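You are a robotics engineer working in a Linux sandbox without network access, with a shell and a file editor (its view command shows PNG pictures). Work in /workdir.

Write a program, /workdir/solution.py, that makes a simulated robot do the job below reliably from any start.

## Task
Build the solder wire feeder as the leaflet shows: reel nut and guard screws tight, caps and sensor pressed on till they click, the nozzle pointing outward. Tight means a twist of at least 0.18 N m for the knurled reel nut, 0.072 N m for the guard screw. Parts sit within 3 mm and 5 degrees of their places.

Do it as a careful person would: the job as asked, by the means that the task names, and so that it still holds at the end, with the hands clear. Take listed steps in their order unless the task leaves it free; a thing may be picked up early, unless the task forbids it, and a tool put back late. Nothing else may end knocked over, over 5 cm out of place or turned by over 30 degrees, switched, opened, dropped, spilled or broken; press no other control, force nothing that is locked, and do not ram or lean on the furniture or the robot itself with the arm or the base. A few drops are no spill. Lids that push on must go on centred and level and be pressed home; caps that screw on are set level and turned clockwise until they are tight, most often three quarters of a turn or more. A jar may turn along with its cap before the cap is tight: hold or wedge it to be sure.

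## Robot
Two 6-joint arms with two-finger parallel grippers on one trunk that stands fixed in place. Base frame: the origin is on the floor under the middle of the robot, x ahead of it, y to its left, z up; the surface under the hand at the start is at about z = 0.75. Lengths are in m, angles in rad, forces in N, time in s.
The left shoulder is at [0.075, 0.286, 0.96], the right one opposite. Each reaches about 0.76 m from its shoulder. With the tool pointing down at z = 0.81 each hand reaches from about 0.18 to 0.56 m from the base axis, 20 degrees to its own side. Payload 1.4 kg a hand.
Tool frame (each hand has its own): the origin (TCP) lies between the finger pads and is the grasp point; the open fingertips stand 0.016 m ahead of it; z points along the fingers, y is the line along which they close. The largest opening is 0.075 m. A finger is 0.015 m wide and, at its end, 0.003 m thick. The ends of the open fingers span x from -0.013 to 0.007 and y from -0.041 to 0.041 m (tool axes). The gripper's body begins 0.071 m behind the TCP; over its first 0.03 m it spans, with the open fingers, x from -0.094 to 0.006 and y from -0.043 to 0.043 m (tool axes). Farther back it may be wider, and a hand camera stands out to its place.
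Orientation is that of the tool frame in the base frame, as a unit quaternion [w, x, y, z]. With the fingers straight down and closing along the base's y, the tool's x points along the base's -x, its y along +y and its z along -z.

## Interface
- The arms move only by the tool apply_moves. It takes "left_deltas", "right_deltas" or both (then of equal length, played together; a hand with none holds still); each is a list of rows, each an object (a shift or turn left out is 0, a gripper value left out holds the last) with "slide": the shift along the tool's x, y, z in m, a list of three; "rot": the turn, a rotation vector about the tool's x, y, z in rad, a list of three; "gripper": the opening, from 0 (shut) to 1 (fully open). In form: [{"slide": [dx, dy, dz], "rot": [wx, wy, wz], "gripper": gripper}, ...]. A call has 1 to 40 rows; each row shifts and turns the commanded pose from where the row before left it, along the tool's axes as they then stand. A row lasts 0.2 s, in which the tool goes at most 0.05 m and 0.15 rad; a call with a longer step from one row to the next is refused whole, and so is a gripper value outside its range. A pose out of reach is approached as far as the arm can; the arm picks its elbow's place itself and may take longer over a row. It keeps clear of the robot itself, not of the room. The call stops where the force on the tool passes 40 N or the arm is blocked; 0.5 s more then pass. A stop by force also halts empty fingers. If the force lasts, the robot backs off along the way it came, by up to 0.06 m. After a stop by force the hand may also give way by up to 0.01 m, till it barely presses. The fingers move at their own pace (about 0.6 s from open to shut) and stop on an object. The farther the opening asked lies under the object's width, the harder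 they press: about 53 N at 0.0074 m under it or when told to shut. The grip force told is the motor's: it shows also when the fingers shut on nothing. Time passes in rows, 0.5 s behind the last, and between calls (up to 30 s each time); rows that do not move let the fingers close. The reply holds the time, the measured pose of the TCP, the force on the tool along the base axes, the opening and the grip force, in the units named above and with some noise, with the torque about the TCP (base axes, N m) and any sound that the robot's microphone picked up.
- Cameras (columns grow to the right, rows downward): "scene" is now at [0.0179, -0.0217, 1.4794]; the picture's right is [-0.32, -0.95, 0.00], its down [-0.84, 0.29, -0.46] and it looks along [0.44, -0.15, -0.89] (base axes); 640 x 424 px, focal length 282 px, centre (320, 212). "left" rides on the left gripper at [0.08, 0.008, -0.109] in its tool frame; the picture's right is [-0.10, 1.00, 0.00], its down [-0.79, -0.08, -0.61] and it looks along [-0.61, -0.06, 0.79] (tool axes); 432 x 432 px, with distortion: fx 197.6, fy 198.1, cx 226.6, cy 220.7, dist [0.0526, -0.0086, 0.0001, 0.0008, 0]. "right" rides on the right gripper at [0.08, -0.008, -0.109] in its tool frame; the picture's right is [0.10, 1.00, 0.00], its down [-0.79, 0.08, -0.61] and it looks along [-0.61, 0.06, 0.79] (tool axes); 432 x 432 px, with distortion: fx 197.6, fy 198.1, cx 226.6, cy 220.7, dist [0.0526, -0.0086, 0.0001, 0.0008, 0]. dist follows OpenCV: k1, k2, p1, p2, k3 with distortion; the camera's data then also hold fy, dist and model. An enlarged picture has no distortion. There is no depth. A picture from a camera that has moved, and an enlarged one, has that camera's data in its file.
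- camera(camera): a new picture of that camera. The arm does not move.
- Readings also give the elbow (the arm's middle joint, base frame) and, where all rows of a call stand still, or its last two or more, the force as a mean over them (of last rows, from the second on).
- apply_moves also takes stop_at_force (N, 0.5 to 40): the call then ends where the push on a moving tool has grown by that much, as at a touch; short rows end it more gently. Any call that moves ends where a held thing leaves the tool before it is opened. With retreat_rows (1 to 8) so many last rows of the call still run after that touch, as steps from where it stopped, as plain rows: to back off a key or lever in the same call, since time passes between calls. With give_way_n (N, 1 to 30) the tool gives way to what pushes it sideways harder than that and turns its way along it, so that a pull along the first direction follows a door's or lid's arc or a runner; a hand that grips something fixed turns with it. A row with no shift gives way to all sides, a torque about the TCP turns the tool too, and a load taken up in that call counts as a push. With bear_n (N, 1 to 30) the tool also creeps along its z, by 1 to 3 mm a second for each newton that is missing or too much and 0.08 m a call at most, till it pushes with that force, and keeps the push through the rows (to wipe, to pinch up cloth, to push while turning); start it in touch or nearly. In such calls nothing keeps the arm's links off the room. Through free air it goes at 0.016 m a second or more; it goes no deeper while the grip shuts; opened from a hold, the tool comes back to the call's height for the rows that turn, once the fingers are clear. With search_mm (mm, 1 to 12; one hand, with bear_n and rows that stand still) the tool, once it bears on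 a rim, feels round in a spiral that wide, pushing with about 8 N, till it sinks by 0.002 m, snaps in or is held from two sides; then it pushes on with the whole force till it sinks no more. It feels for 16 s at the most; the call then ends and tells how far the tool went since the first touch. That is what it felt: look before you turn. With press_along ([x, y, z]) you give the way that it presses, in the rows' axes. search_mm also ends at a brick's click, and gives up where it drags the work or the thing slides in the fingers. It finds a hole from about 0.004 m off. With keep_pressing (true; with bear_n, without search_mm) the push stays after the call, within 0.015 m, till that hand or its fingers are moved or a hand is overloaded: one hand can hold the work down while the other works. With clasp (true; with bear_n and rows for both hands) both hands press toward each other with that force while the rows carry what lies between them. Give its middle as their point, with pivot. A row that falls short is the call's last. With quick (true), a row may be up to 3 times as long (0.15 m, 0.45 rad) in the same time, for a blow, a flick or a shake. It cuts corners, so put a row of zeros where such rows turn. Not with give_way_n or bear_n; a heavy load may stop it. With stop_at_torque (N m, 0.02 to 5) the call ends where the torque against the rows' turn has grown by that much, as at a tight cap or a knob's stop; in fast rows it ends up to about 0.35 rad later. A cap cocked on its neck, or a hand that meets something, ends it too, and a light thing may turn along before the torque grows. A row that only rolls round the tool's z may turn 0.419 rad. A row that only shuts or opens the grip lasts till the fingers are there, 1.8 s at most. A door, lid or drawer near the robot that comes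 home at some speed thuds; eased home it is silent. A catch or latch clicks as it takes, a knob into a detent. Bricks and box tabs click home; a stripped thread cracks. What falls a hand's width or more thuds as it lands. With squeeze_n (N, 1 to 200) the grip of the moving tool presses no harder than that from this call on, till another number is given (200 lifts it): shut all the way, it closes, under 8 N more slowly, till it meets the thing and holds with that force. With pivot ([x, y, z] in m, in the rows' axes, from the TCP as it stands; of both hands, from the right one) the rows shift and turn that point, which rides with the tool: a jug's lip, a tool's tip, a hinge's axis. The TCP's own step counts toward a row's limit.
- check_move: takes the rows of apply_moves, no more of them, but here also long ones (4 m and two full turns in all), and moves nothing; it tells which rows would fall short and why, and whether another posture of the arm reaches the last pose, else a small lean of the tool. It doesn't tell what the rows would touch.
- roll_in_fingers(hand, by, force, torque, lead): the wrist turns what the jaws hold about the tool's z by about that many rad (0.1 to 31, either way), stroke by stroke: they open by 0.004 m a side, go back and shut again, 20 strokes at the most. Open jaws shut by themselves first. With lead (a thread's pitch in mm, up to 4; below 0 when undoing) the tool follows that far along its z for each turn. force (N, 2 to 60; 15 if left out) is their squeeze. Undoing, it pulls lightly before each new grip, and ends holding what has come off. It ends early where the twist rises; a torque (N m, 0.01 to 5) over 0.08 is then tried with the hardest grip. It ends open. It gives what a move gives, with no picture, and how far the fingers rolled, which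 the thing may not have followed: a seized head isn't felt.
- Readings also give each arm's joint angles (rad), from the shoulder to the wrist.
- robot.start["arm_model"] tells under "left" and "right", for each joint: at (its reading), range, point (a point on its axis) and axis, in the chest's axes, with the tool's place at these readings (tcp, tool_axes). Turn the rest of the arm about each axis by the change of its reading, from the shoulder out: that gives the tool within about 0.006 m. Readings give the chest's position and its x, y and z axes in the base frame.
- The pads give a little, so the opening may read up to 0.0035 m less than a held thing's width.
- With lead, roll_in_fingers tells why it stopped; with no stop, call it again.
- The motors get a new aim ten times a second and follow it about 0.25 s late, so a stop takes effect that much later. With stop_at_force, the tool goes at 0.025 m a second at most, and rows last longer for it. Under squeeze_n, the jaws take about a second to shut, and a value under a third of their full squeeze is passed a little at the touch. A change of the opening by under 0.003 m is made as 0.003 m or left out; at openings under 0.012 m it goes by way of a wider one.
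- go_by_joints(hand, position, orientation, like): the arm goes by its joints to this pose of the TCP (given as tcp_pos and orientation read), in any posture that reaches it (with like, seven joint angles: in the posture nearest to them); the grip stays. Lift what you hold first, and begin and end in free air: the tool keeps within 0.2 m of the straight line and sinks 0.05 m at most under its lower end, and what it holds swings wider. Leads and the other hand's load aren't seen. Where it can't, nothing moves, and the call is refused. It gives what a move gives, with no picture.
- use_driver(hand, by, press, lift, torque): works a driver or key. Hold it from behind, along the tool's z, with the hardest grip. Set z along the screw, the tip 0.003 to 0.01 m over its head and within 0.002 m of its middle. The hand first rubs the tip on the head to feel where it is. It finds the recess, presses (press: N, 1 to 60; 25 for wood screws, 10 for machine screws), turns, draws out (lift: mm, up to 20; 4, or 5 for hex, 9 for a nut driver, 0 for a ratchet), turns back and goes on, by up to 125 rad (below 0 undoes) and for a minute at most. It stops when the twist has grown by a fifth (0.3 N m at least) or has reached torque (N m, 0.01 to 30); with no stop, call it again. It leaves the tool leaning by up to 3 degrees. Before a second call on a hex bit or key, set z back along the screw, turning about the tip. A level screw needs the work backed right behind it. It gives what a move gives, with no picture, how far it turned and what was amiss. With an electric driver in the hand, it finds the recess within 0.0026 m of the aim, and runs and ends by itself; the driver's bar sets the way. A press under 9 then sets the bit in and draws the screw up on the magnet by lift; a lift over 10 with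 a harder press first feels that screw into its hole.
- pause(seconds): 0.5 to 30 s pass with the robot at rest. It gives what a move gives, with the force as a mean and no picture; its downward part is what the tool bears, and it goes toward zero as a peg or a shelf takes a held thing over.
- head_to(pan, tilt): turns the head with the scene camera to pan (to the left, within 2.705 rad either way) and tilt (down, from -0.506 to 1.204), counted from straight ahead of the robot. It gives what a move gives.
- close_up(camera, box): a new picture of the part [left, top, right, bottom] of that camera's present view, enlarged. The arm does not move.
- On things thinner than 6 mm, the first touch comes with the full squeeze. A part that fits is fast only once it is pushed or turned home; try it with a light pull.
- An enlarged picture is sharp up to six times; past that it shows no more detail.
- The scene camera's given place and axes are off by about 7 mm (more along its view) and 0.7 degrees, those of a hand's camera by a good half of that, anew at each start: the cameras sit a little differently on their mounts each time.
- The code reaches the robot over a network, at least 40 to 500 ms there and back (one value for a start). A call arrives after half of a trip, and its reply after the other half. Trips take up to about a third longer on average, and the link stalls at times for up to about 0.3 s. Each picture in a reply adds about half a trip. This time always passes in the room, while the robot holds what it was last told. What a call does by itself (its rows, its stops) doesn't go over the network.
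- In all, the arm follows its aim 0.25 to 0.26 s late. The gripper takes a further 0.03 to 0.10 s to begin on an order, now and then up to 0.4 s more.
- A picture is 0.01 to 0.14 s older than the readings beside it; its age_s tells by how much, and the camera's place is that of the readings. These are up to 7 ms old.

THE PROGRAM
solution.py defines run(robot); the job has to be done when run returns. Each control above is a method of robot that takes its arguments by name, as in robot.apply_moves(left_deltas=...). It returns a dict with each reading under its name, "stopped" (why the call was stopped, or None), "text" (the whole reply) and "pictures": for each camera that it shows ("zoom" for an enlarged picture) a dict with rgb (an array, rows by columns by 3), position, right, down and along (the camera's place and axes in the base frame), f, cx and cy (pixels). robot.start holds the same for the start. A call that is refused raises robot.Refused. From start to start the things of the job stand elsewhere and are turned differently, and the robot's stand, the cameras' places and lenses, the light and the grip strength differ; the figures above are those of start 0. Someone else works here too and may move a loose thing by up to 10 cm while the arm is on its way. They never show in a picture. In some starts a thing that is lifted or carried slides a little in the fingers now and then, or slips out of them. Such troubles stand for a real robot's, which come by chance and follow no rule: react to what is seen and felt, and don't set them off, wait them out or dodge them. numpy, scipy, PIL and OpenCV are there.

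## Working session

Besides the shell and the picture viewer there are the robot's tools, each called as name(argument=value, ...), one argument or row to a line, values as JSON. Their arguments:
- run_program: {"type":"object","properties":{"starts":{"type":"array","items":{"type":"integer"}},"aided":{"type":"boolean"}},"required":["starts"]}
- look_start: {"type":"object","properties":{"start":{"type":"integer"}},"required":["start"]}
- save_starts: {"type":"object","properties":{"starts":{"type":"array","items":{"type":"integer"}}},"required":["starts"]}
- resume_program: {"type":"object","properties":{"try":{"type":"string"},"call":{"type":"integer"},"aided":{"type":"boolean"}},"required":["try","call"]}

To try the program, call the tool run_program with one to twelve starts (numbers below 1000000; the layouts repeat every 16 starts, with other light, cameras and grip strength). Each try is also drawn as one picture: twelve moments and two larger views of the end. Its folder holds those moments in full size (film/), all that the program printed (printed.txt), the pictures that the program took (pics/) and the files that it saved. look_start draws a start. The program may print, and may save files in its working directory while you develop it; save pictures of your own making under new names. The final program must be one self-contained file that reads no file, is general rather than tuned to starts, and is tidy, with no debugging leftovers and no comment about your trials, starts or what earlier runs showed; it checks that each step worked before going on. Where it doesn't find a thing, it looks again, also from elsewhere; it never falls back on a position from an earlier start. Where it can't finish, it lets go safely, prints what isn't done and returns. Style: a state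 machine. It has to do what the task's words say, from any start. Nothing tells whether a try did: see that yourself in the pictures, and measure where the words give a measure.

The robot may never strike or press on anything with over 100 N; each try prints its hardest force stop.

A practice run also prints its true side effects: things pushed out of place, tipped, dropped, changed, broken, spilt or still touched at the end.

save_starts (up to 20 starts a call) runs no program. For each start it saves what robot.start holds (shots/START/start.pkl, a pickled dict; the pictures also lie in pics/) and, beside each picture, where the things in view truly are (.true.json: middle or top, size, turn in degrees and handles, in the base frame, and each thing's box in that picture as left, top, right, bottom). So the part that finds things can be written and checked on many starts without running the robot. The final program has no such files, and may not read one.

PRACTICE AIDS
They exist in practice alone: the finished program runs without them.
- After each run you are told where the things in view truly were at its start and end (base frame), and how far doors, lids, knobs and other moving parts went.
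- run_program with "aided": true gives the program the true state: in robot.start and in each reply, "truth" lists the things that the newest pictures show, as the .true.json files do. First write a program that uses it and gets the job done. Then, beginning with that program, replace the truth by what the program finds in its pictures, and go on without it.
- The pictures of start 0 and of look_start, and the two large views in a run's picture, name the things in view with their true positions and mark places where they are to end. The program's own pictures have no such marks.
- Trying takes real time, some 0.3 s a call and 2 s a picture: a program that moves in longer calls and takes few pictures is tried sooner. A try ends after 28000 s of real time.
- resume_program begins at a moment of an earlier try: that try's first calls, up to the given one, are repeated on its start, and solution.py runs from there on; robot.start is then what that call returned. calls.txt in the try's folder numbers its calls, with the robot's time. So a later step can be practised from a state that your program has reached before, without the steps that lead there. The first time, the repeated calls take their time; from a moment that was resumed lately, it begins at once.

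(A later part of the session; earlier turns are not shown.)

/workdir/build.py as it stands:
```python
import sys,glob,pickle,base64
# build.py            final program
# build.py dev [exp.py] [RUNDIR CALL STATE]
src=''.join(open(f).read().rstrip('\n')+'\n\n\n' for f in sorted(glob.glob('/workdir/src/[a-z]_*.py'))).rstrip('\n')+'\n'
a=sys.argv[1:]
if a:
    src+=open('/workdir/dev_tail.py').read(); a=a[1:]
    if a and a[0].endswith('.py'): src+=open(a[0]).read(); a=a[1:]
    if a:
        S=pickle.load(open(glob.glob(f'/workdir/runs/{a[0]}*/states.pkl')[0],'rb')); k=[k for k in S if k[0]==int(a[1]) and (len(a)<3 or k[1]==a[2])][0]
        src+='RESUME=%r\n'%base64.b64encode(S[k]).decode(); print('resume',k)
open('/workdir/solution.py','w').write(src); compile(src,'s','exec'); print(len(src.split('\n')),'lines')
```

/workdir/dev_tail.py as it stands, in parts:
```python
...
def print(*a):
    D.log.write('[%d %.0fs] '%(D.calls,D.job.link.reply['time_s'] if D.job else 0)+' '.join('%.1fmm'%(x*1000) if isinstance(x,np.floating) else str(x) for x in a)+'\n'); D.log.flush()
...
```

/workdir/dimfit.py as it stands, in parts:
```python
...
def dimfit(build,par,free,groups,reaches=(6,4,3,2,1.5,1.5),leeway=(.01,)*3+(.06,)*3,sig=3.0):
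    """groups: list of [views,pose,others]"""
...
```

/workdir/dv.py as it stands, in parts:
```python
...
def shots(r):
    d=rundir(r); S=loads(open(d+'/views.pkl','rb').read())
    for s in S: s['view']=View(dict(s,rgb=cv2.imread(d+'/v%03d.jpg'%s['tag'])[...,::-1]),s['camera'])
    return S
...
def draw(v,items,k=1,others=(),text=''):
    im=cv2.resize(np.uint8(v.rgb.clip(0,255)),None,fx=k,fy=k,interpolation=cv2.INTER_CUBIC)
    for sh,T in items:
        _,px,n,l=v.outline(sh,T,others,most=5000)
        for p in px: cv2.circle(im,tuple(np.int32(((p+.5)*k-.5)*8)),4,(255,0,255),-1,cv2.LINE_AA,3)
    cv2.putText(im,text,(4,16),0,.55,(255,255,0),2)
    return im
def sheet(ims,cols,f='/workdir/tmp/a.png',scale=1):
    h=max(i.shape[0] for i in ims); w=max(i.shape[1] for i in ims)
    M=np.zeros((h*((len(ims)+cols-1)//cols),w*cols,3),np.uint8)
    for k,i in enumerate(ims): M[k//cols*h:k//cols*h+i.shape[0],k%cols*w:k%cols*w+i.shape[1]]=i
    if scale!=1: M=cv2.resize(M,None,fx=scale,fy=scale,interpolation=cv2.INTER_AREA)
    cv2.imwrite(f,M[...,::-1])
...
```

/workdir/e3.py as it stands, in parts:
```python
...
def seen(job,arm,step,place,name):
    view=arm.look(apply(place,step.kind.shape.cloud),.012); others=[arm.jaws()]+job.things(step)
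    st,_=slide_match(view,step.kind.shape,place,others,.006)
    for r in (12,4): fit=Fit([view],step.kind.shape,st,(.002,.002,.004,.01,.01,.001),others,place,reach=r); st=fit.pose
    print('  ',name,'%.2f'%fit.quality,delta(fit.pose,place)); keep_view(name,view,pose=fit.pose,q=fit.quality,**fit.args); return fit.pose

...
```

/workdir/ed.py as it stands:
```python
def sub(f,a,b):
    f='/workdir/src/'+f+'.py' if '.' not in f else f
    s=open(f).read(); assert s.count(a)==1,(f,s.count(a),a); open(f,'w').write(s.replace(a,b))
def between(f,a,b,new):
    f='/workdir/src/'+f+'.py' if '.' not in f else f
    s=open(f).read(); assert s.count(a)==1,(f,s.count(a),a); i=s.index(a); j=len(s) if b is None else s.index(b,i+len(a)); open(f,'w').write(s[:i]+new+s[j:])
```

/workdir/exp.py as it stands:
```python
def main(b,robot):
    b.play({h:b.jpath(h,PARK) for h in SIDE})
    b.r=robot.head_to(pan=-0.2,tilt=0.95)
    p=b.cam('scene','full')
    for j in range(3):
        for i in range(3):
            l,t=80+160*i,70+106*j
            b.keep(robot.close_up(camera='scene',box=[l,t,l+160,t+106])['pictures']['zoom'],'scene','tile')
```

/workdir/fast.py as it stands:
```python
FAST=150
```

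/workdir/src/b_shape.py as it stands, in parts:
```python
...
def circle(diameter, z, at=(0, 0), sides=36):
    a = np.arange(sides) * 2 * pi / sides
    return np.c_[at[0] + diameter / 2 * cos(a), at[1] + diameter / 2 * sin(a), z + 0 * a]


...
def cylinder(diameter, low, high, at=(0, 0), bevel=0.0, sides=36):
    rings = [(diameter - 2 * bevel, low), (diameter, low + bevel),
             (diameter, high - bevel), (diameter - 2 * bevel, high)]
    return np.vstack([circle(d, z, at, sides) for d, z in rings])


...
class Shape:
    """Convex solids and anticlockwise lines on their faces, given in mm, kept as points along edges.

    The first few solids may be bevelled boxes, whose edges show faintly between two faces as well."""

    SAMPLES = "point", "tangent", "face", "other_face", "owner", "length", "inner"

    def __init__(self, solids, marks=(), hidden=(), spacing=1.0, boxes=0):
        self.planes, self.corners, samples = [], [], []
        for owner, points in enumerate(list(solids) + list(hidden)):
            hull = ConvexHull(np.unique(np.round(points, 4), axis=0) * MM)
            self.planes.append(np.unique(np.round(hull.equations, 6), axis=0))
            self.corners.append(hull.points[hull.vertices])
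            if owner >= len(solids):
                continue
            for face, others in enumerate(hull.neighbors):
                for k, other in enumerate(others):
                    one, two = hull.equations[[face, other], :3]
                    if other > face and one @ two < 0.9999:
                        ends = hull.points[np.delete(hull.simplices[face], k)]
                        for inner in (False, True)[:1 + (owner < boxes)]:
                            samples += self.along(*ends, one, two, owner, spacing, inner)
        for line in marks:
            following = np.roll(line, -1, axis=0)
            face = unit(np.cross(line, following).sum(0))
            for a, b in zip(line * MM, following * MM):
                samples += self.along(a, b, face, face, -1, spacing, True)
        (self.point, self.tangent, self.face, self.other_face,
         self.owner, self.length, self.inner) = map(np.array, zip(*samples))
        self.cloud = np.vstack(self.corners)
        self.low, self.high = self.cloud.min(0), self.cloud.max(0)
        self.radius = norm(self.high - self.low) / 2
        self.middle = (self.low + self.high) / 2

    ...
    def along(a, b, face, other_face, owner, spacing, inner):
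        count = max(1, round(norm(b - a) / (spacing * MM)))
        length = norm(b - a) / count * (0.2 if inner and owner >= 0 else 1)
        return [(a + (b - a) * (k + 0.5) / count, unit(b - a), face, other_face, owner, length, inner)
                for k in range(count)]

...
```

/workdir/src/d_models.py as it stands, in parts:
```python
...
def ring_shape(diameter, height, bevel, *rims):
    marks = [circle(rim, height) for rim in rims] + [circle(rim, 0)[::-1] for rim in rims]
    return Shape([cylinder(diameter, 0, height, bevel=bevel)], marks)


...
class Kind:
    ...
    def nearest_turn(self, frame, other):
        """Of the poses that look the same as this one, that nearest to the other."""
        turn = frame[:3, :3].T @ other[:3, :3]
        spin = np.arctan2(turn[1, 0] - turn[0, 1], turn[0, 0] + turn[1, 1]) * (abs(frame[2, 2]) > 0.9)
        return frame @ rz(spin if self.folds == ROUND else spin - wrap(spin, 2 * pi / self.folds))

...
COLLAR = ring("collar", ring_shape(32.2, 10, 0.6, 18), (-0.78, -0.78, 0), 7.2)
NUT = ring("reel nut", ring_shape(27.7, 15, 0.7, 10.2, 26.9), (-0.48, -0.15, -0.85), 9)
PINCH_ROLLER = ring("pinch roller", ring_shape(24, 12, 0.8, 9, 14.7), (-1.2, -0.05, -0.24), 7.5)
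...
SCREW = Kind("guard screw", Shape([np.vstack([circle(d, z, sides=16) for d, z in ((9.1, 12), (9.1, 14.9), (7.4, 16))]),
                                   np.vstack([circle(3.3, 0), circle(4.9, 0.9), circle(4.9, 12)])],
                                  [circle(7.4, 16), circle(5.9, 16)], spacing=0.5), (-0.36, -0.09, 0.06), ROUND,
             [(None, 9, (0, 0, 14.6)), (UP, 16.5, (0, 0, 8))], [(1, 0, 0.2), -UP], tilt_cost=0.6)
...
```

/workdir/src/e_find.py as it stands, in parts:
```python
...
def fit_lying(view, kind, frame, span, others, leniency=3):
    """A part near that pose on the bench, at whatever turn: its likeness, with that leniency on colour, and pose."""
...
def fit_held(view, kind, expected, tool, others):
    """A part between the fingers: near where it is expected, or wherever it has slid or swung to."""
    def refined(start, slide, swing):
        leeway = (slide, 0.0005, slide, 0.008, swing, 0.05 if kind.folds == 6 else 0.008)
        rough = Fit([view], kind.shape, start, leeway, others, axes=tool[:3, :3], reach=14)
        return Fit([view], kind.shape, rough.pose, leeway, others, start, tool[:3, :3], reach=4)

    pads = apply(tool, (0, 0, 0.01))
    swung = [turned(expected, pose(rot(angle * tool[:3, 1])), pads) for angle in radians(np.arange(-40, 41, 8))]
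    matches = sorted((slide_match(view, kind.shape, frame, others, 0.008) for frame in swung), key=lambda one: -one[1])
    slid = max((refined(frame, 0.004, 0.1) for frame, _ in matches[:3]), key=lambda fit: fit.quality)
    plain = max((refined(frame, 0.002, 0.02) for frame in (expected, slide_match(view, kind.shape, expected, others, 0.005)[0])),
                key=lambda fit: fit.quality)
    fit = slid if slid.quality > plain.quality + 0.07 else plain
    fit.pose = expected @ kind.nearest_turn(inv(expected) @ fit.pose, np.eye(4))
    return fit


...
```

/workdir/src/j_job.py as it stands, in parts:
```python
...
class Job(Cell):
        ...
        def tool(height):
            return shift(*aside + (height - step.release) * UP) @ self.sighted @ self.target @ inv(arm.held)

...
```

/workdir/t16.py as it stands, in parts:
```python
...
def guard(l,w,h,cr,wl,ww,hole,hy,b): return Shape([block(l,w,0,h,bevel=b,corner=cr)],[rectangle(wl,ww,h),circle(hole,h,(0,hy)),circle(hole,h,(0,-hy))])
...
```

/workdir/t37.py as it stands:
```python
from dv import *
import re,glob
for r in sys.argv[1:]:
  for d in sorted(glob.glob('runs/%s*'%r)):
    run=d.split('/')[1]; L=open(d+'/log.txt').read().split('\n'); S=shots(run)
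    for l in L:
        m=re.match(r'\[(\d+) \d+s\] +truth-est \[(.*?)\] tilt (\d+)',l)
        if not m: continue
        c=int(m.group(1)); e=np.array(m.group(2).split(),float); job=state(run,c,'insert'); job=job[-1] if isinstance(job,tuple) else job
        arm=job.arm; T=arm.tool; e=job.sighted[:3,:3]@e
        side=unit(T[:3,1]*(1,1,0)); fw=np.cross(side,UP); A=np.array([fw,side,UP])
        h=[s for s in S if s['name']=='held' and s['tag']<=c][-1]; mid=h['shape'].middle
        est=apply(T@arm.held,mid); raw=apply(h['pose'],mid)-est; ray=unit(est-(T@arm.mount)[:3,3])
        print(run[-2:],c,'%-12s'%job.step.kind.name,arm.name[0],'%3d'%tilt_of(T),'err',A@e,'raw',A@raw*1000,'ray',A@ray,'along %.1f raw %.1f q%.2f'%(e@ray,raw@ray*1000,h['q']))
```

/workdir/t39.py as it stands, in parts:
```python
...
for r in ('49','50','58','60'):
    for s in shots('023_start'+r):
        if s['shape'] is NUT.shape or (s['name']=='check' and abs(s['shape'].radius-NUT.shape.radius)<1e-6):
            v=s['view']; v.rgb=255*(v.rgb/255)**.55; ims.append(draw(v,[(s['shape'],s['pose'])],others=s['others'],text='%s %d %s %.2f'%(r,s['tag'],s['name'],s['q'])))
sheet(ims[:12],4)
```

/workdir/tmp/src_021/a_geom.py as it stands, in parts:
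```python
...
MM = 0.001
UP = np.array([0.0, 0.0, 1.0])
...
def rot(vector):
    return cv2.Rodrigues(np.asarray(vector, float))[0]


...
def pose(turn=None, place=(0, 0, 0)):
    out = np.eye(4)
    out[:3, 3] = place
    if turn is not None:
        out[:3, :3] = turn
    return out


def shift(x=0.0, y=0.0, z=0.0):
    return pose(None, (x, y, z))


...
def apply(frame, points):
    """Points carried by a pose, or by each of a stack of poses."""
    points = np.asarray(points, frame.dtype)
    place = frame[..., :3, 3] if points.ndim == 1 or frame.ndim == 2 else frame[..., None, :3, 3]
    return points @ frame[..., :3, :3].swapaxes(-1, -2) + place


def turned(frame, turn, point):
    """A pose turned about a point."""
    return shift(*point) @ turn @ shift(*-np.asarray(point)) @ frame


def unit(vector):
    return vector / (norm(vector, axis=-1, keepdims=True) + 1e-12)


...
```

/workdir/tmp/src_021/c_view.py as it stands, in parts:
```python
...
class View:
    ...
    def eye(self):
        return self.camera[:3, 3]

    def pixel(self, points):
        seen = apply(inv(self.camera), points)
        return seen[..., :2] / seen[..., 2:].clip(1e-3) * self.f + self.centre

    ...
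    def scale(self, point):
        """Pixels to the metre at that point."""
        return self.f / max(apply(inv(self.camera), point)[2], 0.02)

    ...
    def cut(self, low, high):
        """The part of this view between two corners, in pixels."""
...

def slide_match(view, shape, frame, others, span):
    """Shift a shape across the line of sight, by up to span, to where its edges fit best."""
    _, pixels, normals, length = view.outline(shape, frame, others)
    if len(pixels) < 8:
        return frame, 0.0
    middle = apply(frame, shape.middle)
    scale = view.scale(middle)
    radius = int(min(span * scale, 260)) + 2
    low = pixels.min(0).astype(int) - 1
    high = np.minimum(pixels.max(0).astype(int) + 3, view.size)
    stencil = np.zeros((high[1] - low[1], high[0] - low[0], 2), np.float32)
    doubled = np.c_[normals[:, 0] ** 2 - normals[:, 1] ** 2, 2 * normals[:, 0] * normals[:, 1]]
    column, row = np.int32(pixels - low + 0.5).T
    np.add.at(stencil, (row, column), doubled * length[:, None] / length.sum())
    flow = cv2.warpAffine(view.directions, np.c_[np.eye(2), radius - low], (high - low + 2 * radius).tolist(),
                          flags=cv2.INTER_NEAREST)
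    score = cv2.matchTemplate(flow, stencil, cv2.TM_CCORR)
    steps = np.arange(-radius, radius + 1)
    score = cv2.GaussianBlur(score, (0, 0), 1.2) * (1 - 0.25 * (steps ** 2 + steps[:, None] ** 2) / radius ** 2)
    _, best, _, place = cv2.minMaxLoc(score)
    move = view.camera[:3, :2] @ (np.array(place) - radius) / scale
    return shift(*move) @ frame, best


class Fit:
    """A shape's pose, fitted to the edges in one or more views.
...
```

View /workdir/tmp/a.png

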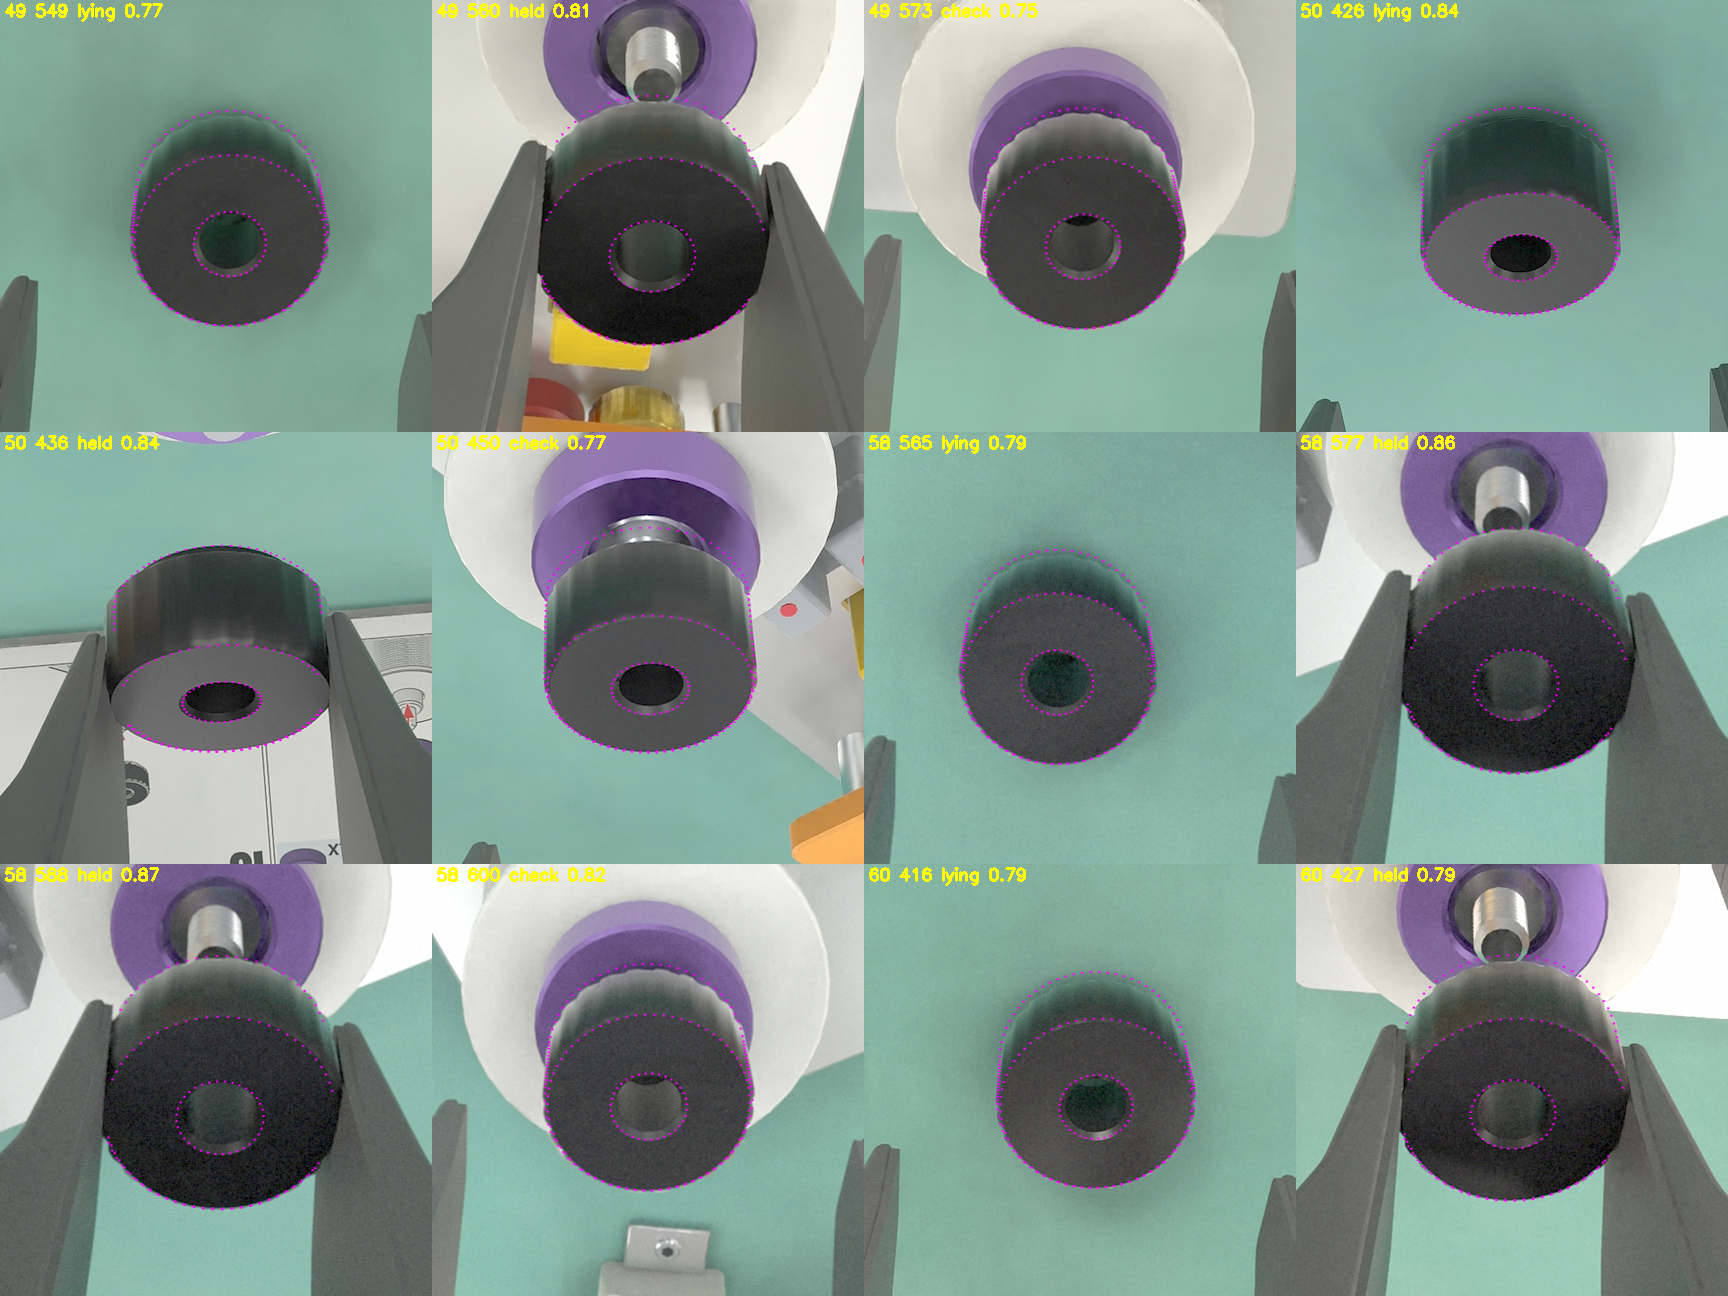

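```bash
cd /workdir && export OMP_NUM_THREADS=1
cat > t40.py <<'E'
from dimfit import *
G=[]
for r in ('49','50','58','60'):
    for s in shots('023_start'+r):
        if s['shape'] is NUT.shape and not (r=='50' and s['tag']==436): G.append([[s['view']],s['pose'],s['others']])
def build(low,boss,rim,hole,bevel): return Shape([cylinder(27.6,low,15,bevel=bevel),cylinder(boss,0,low)],[circle(hole,15),circle(rim,15)])
dimfit(build,dict(low=2,boss=22,rim=26.6,hole=10,bevel=.5),['low','boss','rim','hole','bevel'],G,leeway=(.01,)*3+(.01,)*3)
ims=[]
for a in ('49:339,382,347,329','50:248,310,262,238','58:301,373,388,348','60:303,274,320,290'):
    r,t=a.split(':')
    for tag in t.split(','):
        c=[s for s in shots('023_start'+r) if s['shape'] is SCREW.shape and abs(s['tag']-int(tag))<=3]
        if not c: continue
        s=max(c,key=lambda s:s['q']); v=s['view']; p=v.pixel(apply(s['pose'],SCREW.shape.middle)); v=v.cut(p-108,p+108)
        ims.append(draw(v,[(s['shape'],s['pose'])],2,others=s['others'],text='%s %d %s %.2f'%(r,s['tag'],s['name'],s['q'])))
sheet(ims,4)
E
python t40.py
```

```text
low=1.93(0.05) boss=22.00(3.00) rim=26.87(0.03) hole=10.36(0.03) bevel=0.55(0.03) inl 0.75
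```

View /workdir/tmp/a.png

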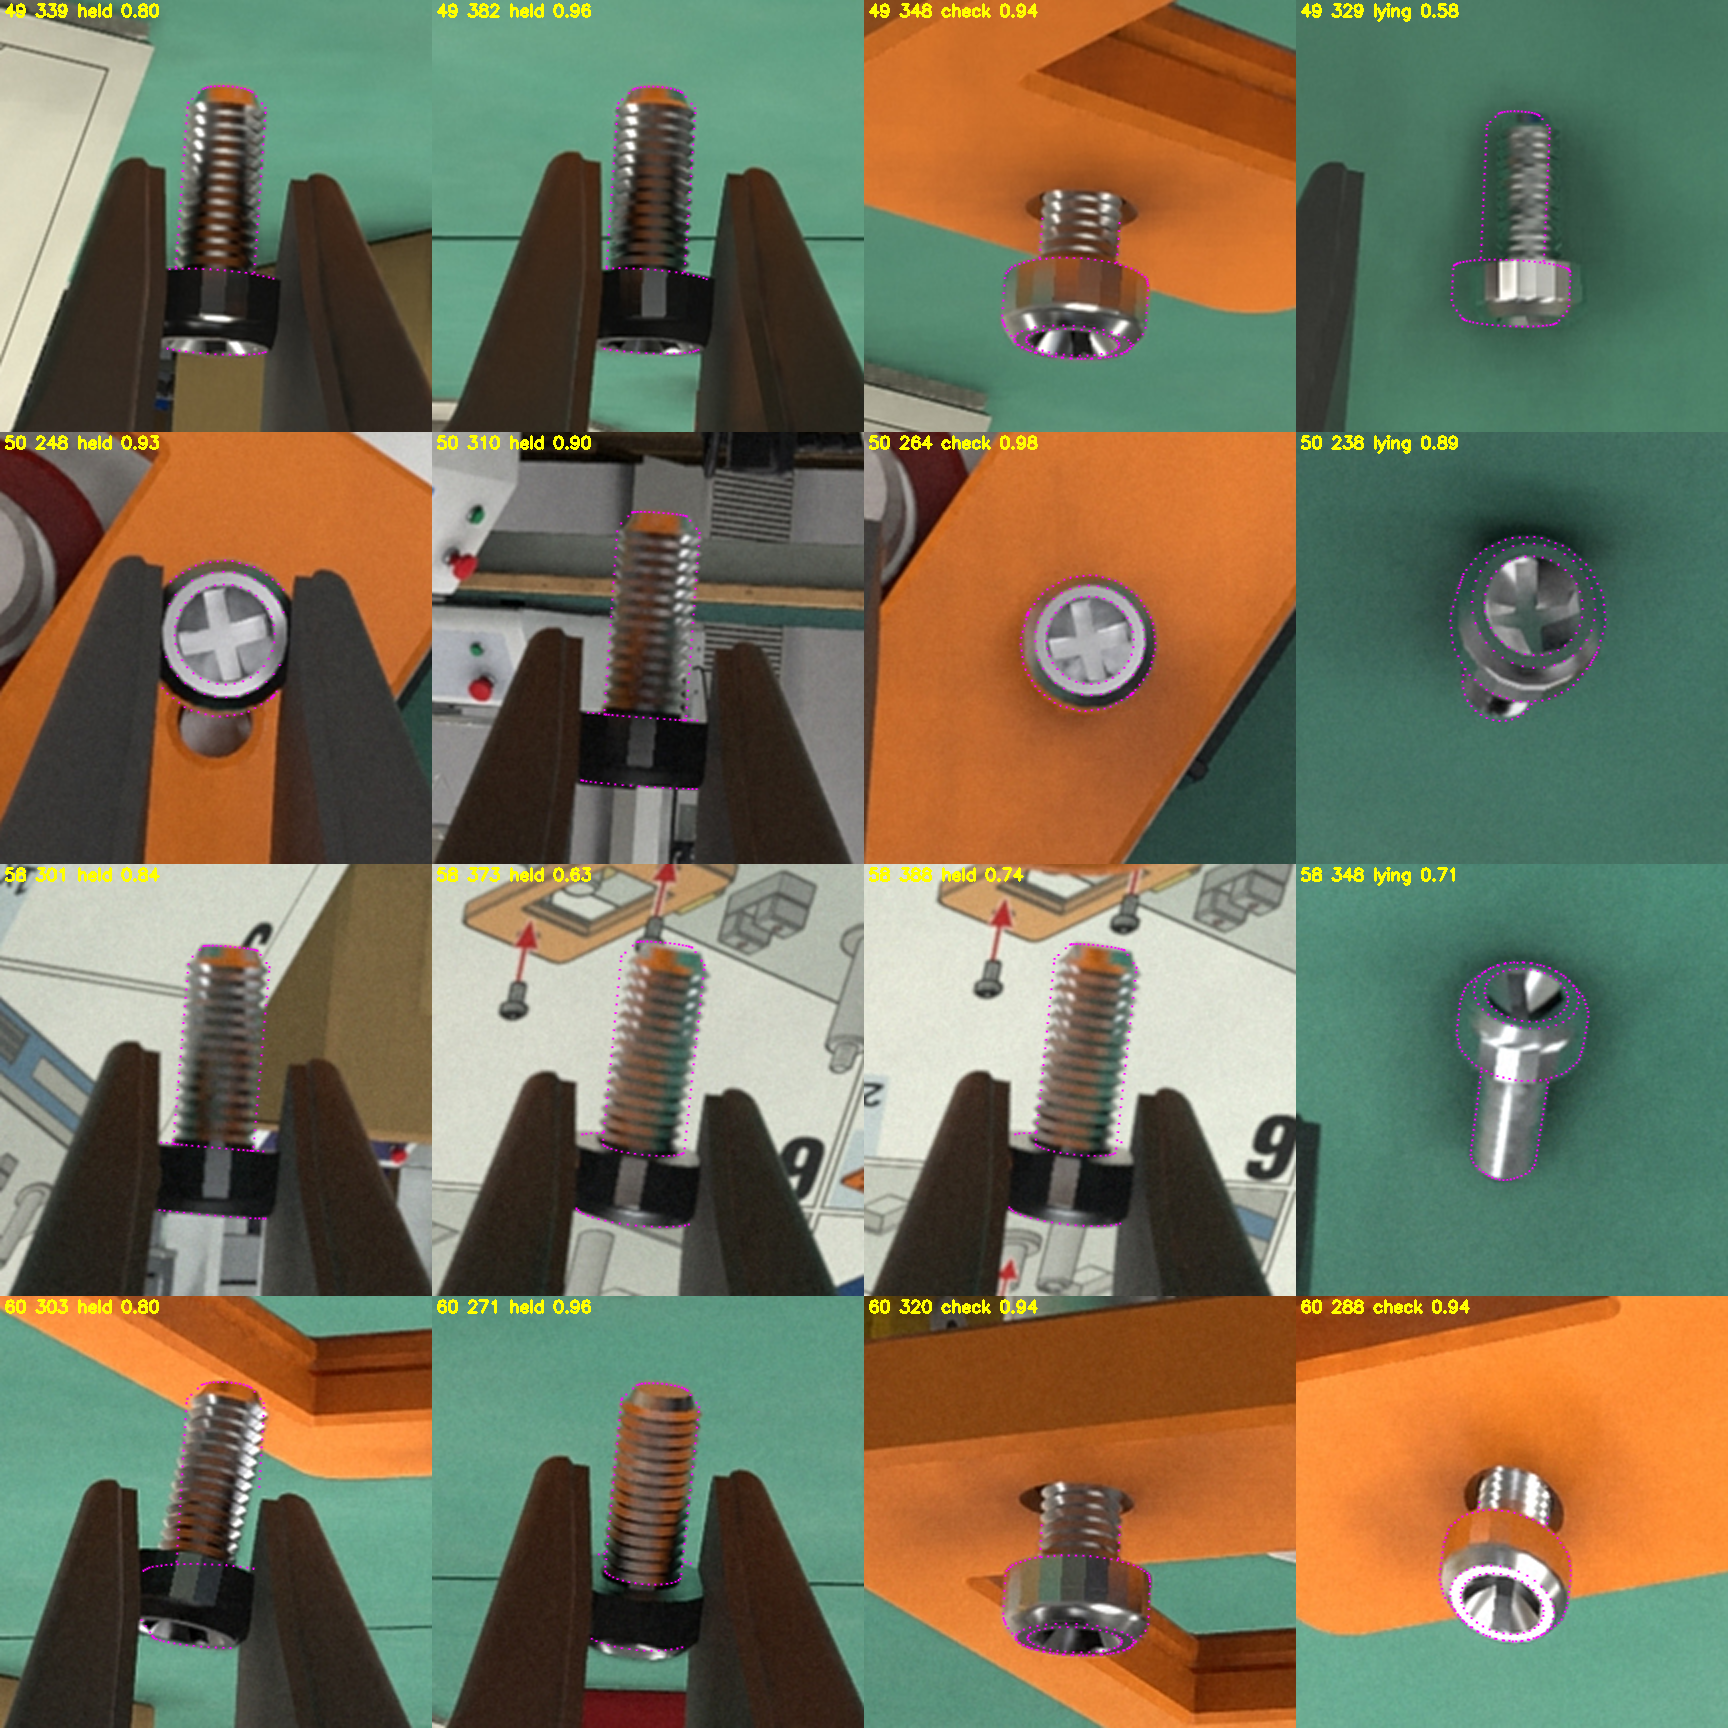

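```bash
cd /workdir && export OMP_NUM_THREADS=1 && cp -r src tmp/src_023 && cat > p4.py <<'E'
from ed import *
B='src/b_shape.py'; C='src/c_view.py'; M='src/d_models.py'; F='src/e_find.py'
sub(B,'''    The first few solids may be bevelled boxes, whose edges show faintly between two faces as well."""''',
'''    The first few solids may be bevelled boxes, whose edges show faintly between two faces as well.
    Ridges are level rings round the last solid that show from the side."""''')
sub(B,"hidden=(), spacing=1.0, boxes=0):","hidden=(), spacing=1.0, boxes=0, ridges=()):")
sub(B,"""        (self.point, self.tangent,""","""        for line in ridges:
            for a, b in zip(line * MM, np.roll(line, -1, axis=0) * MM):
                outward = unit(np.cross(b - a, UP))
                samples += self.along(a, b, unit(outward + UP), unit(outward - UP), len(solids) - 1, spacing, True)
        (self.point, self.tangent,""")
sub(M,"[circle(7.4, 16), circle(5.9, 16)], spacing=0.5)","[circle(7.4, 16), circle(5.9, 16)], spacing=0.5,\n                                  ridges=[circle(4.9, z, sides=16) for z in np.arange(1.4, 11.5, 0.4)])")
sub(M,'ring_shape(27.7, 15, 0.7, 10.2, 26.9)','Shape([cylinder(27.6, 2, 15, bevel=0.5), cylinder(22, 0, 2)],\n                             [circle(10.3, 15), circle(26.9, 15), circle(10.3, 0)[::-1]])')
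sub(C,'''def slide_match(view, shape, frame, others, span):
    """Shift a shape across the line of sight, by up to span, to where its edges fit best."""''','''def slide_match(view, shape, frame, others, span, pinched=None):
    """Shift a shape across the line of sight, by up to span, to where its edges fit best; hardly at all along pinched."""''')
sub(C,'''    _, best, _, place = cv2.minMaxLoc(score)''','''    if pinched is not None:
        right, down = pinched @ view.camera[:3, :2] / scale
        score *= abs(right * steps + down * steps[:, None]) < 0.7 * MM
    _, best, _, place = cv2.minMaxLoc(score)''')
between(F,"    pads = apply(tool, (0, 0, 0.01))","    fit = slid if",'''    pads, across = apply(tool, (0, 0, 0.01)), tool[:3, 1]
    swung = [turned(expected, pose(rot(angle * across)), pads) for angle in radians(np.arange(-40, 41, 8))]
    matches = [slide_match(view, kind.shape, frame, others, 0.008, across) for frame in swung]
    likeliest = [frame for frame, _ in sorted(matches, key=lambda one: -one[1])[:3]]
    slid = max((refined(frame, 0.004, 0.1) for frame in likeliest), key=lambda fit: fit.quality)
    plain = max((refined(frame, 0.002, 0.02) for frame in (expected, matches[len(swung) // 2][0])), key=lambda fit: fit.quality)
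''')
E
cat ed.py; python p4.py && sed -n '/^def fit_held/,/^def fit_on/p' src/e_find.py && cat > t41.py <<'E'
from dv import *
ims=[]; mode=sys.argv[1]; sel=sys.argv[2:]
for d in sorted(glob.glob('runs/02[13]_*')):
    r=d.split('/')[1]; seen=set()
    try: S=shots(r)
    except Exception as e: continue
    for s in S:
        if s['shape'] is not SCREW.shape or s['name']!=mode or s['tag'] in seen: continue
        seen.add(s['tag']); v=s['view']
        if mode=='held': F=fit_held(v,SCREW,s['start'],s['tool'],s['others']); q,T=F.quality,F.pose
        else:
            st=s['start'] if abs(s['start'][2,2])<.9 else shift(*s['start'][:2,3],apply(s['start'],SCREW.shape.cloud)[:,2].min())@SCREW.rests[0]
            q,T=fit_lying(v,SCREW,st,.014,s['others'],6)
        p=v.pixel(apply(T,SCREW.shape.middle)); h=.013*v.scale(T[:3,3]); v=v.cut(p-h,p+h)
        im=draw(v,[(SCREW.shape,T)],190/(2*h),others=s['others'],text='%s %d %.2f/%.2f'%(r[2]+r[-2:],s['tag'],q,s['q'])); ims.append(im)
print(len(ims)); sheet(ims[:54],9)
E
python t41.py held
```

```text
def sub(f,a,b):
    f='/workdir/src/'+f+'.py' if '.' not in f else f
    s=open(f).read(); assert s.count(a)==1,(f,s.count(a),a); open(f,'w').write(s.replace(a,b))
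def between(f,a,b,new):
    f='/workdir/src/'+f+'.py' if '.' not in f else f
    s=open(f).read(); assert s.count(a)==1,(f,s.count(a),a); i=s.index(a); j=len(s) if b is None else s.index(b,i+len(a)); open(f,'w').write(s[:i]+new+s[j:])
def fit_held(view, kind, expected, tool, others):
    """A part between the fingers: near where it is expected, or wherever it has slid or swung to."""
    def refined(start, slide, swing):
        leeway = (slide, 0.0005, slide, 0.008, swing, 0.05 if kind.folds == 6 else 0.008)
        rough = Fit([view], kind.shape, start, leeway, others, axes=tool[:3, :3], reach=14)
        return Fit([view], kind.shape, rough.pose, leeway, others, start, tool[:3, :3], reach=4)

    pads, across = apply(tool, (0, 0, 0.01)), tool[:3, 1]
    swung = [turned(expected, pose(rot(angle * across)), pads) for angle in radians(np.arange(-40, 41, 8))]
    matches = [slide_match(view, kind.shape, frame, others, 0.008, across) for frame in swung]
    likeliest = [frame for frame, _ in sorted(matches, key=lambda one: -one[1])[:3]]
    slid = max((refined(frame, 0.004, 0.1) for frame in likeliest), key=lambda fit: fit.quality)
    plain = max((refined(frame, 0.002, 0.02) for frame in (expected, matches[len(swung) // 2][0])), key=lambda fit: fit.quality)
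    fit = slid if slid.quality > plain.quality + 0.07 else plain
    fit.pose = expected @ kind.nearest_turn(inv(expected) @ fit.pose, np.eye(4))
    return fit


def fit_on_axis(view, shape, frame, rises, others):
45
```

View /workdir/tmp/a.png

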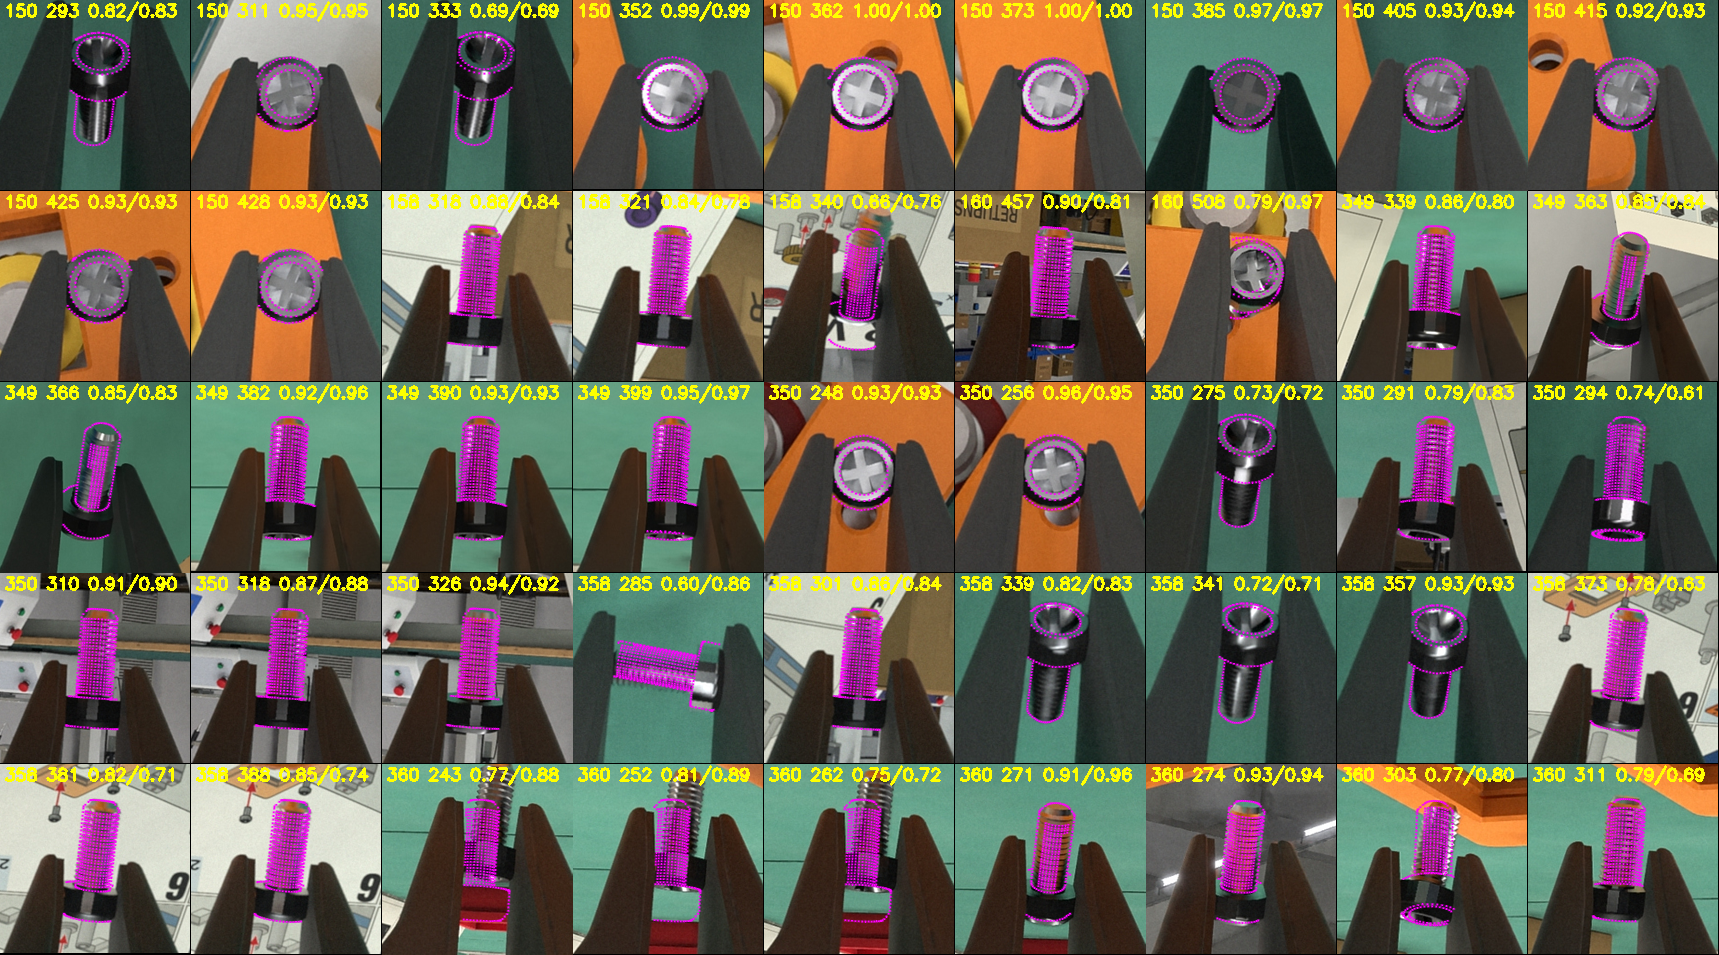

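```bash
cd /workdir && export OMP_NUM_THREADS=1 && cat > p5.py <<'E'
from ed import *
B='src/b_shape.py'; C='src/c_view.py'; M='src/d_models.py'; F='src/e_find.py'
between(F,"def fit_held(","def fit_on_axis",'''def fit_held(view, kind, expected, tool, others):
    """A part between the fingers: near where it is expected, or wherever it has slid or swung to."""
    def refined(start, slide, swing):
        skew = 0.06 if kind is SCREW else 0.008
        leeway = (slide, 0.0005, slide, skew, swing, 0.05 if kind.folds == 6 else skew)
        rough = Fit([view], kind.shape, start, leeway, others, axes=tool[:3, :3], reach=14)
        fit = Fit([view], kind.shape, rough.pose, leeway, others, start, tool[:3, :3], reach=4)
        return fit.quality + slide_match(view, kind.shape, fit.pose, others, 0.0)[1], fit

    pads, across = apply(tool, (0, 0, 0.01)), tool[:3, 1]
    askew = np.cross(across, expected[:3, 2])
    swung = [turned(expected, pose(rot(swing * across + skew * askew)), pads)
             for skew in radians((0, 7, -7)[:3 if kind is SCREW else 1]) for swing in radians(np.arange(-40, 41, 8))]
    matches = [slide_match(view, kind.shape, frame, others, 0.008, across) for frame in swung]
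    plain = [refined(frame, 0.002, 0.02) for frame in (expected, matches[5][0])]
    slid = [refined(frame, 0.004, 0.1) for frame, _ in sorted(matches, key=lambda one: -one[1])[:3]]
    _, fit = max(plain + [(worth - 0.1, fit) for worth, fit in slid], key=lambda one: one[0])
    fit.pose = expected @ kind.nearest_turn(inv(expected) @ fit.pose, np.eye(4))
    return fit


''')
E
python p5.py; sed -i "s/if mode=='held': F=fit_held(v,SCREW,s\['start'\],s\['tool'\],s\['others'\]); q,T=F.quality,F.pose/if mode=='held': F=fit_held(v,SCREW,s['start'],s['tool'],s['others']); q,T=F.quality,F.pose; r[2]=='3' and print(r[-2:],s['tag'],delta(T,s['start'],np.zeros(3),s['tool'][:3,:3]),end=' | ')/" t41.py; python t41.py held | sed 's/  */ /g; s/\[ /[/g'
```

```text
49 339 [0.3 -0.9 0.2] [0.9 -1.2 -1. ] | 49 363 [0.1 1.5 -1.6] [-1.1 9. 5.1] | 49 366 [0.3 0.2 -1.1] [0.2 -0.3 4.6] | 49 382 [-0.6 -0.4 1. ] [0.5 -0.4 -0.6] | 49 390 [-0.5 0.1 1.1] [0.1 -0.2 -0.1] | 49 399 [-0.4 0.1 0.8] [0. -0.3 -0. ] | 50 248 [-1.1 0. 4.3] [0. 4.6 0. ] | 50 256 [-1.6 -0.3 2.5] [1.1 -0.7 0.9] | 50 275 [-0.6 -0.2 1.7] [0.2 0.7 1. ] | 50 291 [0.2 1.1 1.7] [-2.6 -1.6 2.9] | 50 294 [0.3 0.8 6.9] [-2.7 -21. 6.2] | 50 310 [1.4 0. 0.4] [0.6 -0.1 -1.1] | 50 318 [0.2 0. -0.1] [0.3 -0.2 -0.6] | 50 326 [-0.7 -0. 1.1] [-0.1 -0.1 0.2] | 58 285 [0.5 0.3 0.2] [0.1 -0.3 -1.7] | 58 301 [-2.7 0.3 5.3] [0.6 -12.1 -1. ] | 58 339 [-1.9 -0. -0.6] [0.1 -9.2 0.6] | 58 341 [-0.8 0. 0.6] [0. -1.1 0.4] | 58 357 [0.1 0.4 1.8] [-0.2 1.4 -1.1] | 58 373 [0.5 0.9 1.9] [-1.8 -0. 4.5] | 58 381 [-1.4 0.5 2.1] [-1. 0.2 2.6] | 58 388 [-1.2 0.4 2. ] [-0.9 0.1 2.4] | 60 243 [0. 1. 0.3] [-3.5 -6.6 3.9] | 60 252 [-6.3 0.1 1.1] [1.2 -27.1 -0.9] | 60 262 [-4.8 0.2 1.8] [1.4 -22.7 -1.5] | 60 271 [-1.7 2.1 2.7] [-3.6 -18.9 3.8] | 60 274 [0.1 0. -0.2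] [-0.4 0.2 1.3] | 60 303 [1. 2. 2.8] [-5.6 -3.5 6.1] | 60 311 [-0.9 -0.6 0.9] [-0.1 0.4 0.2] | 45
```

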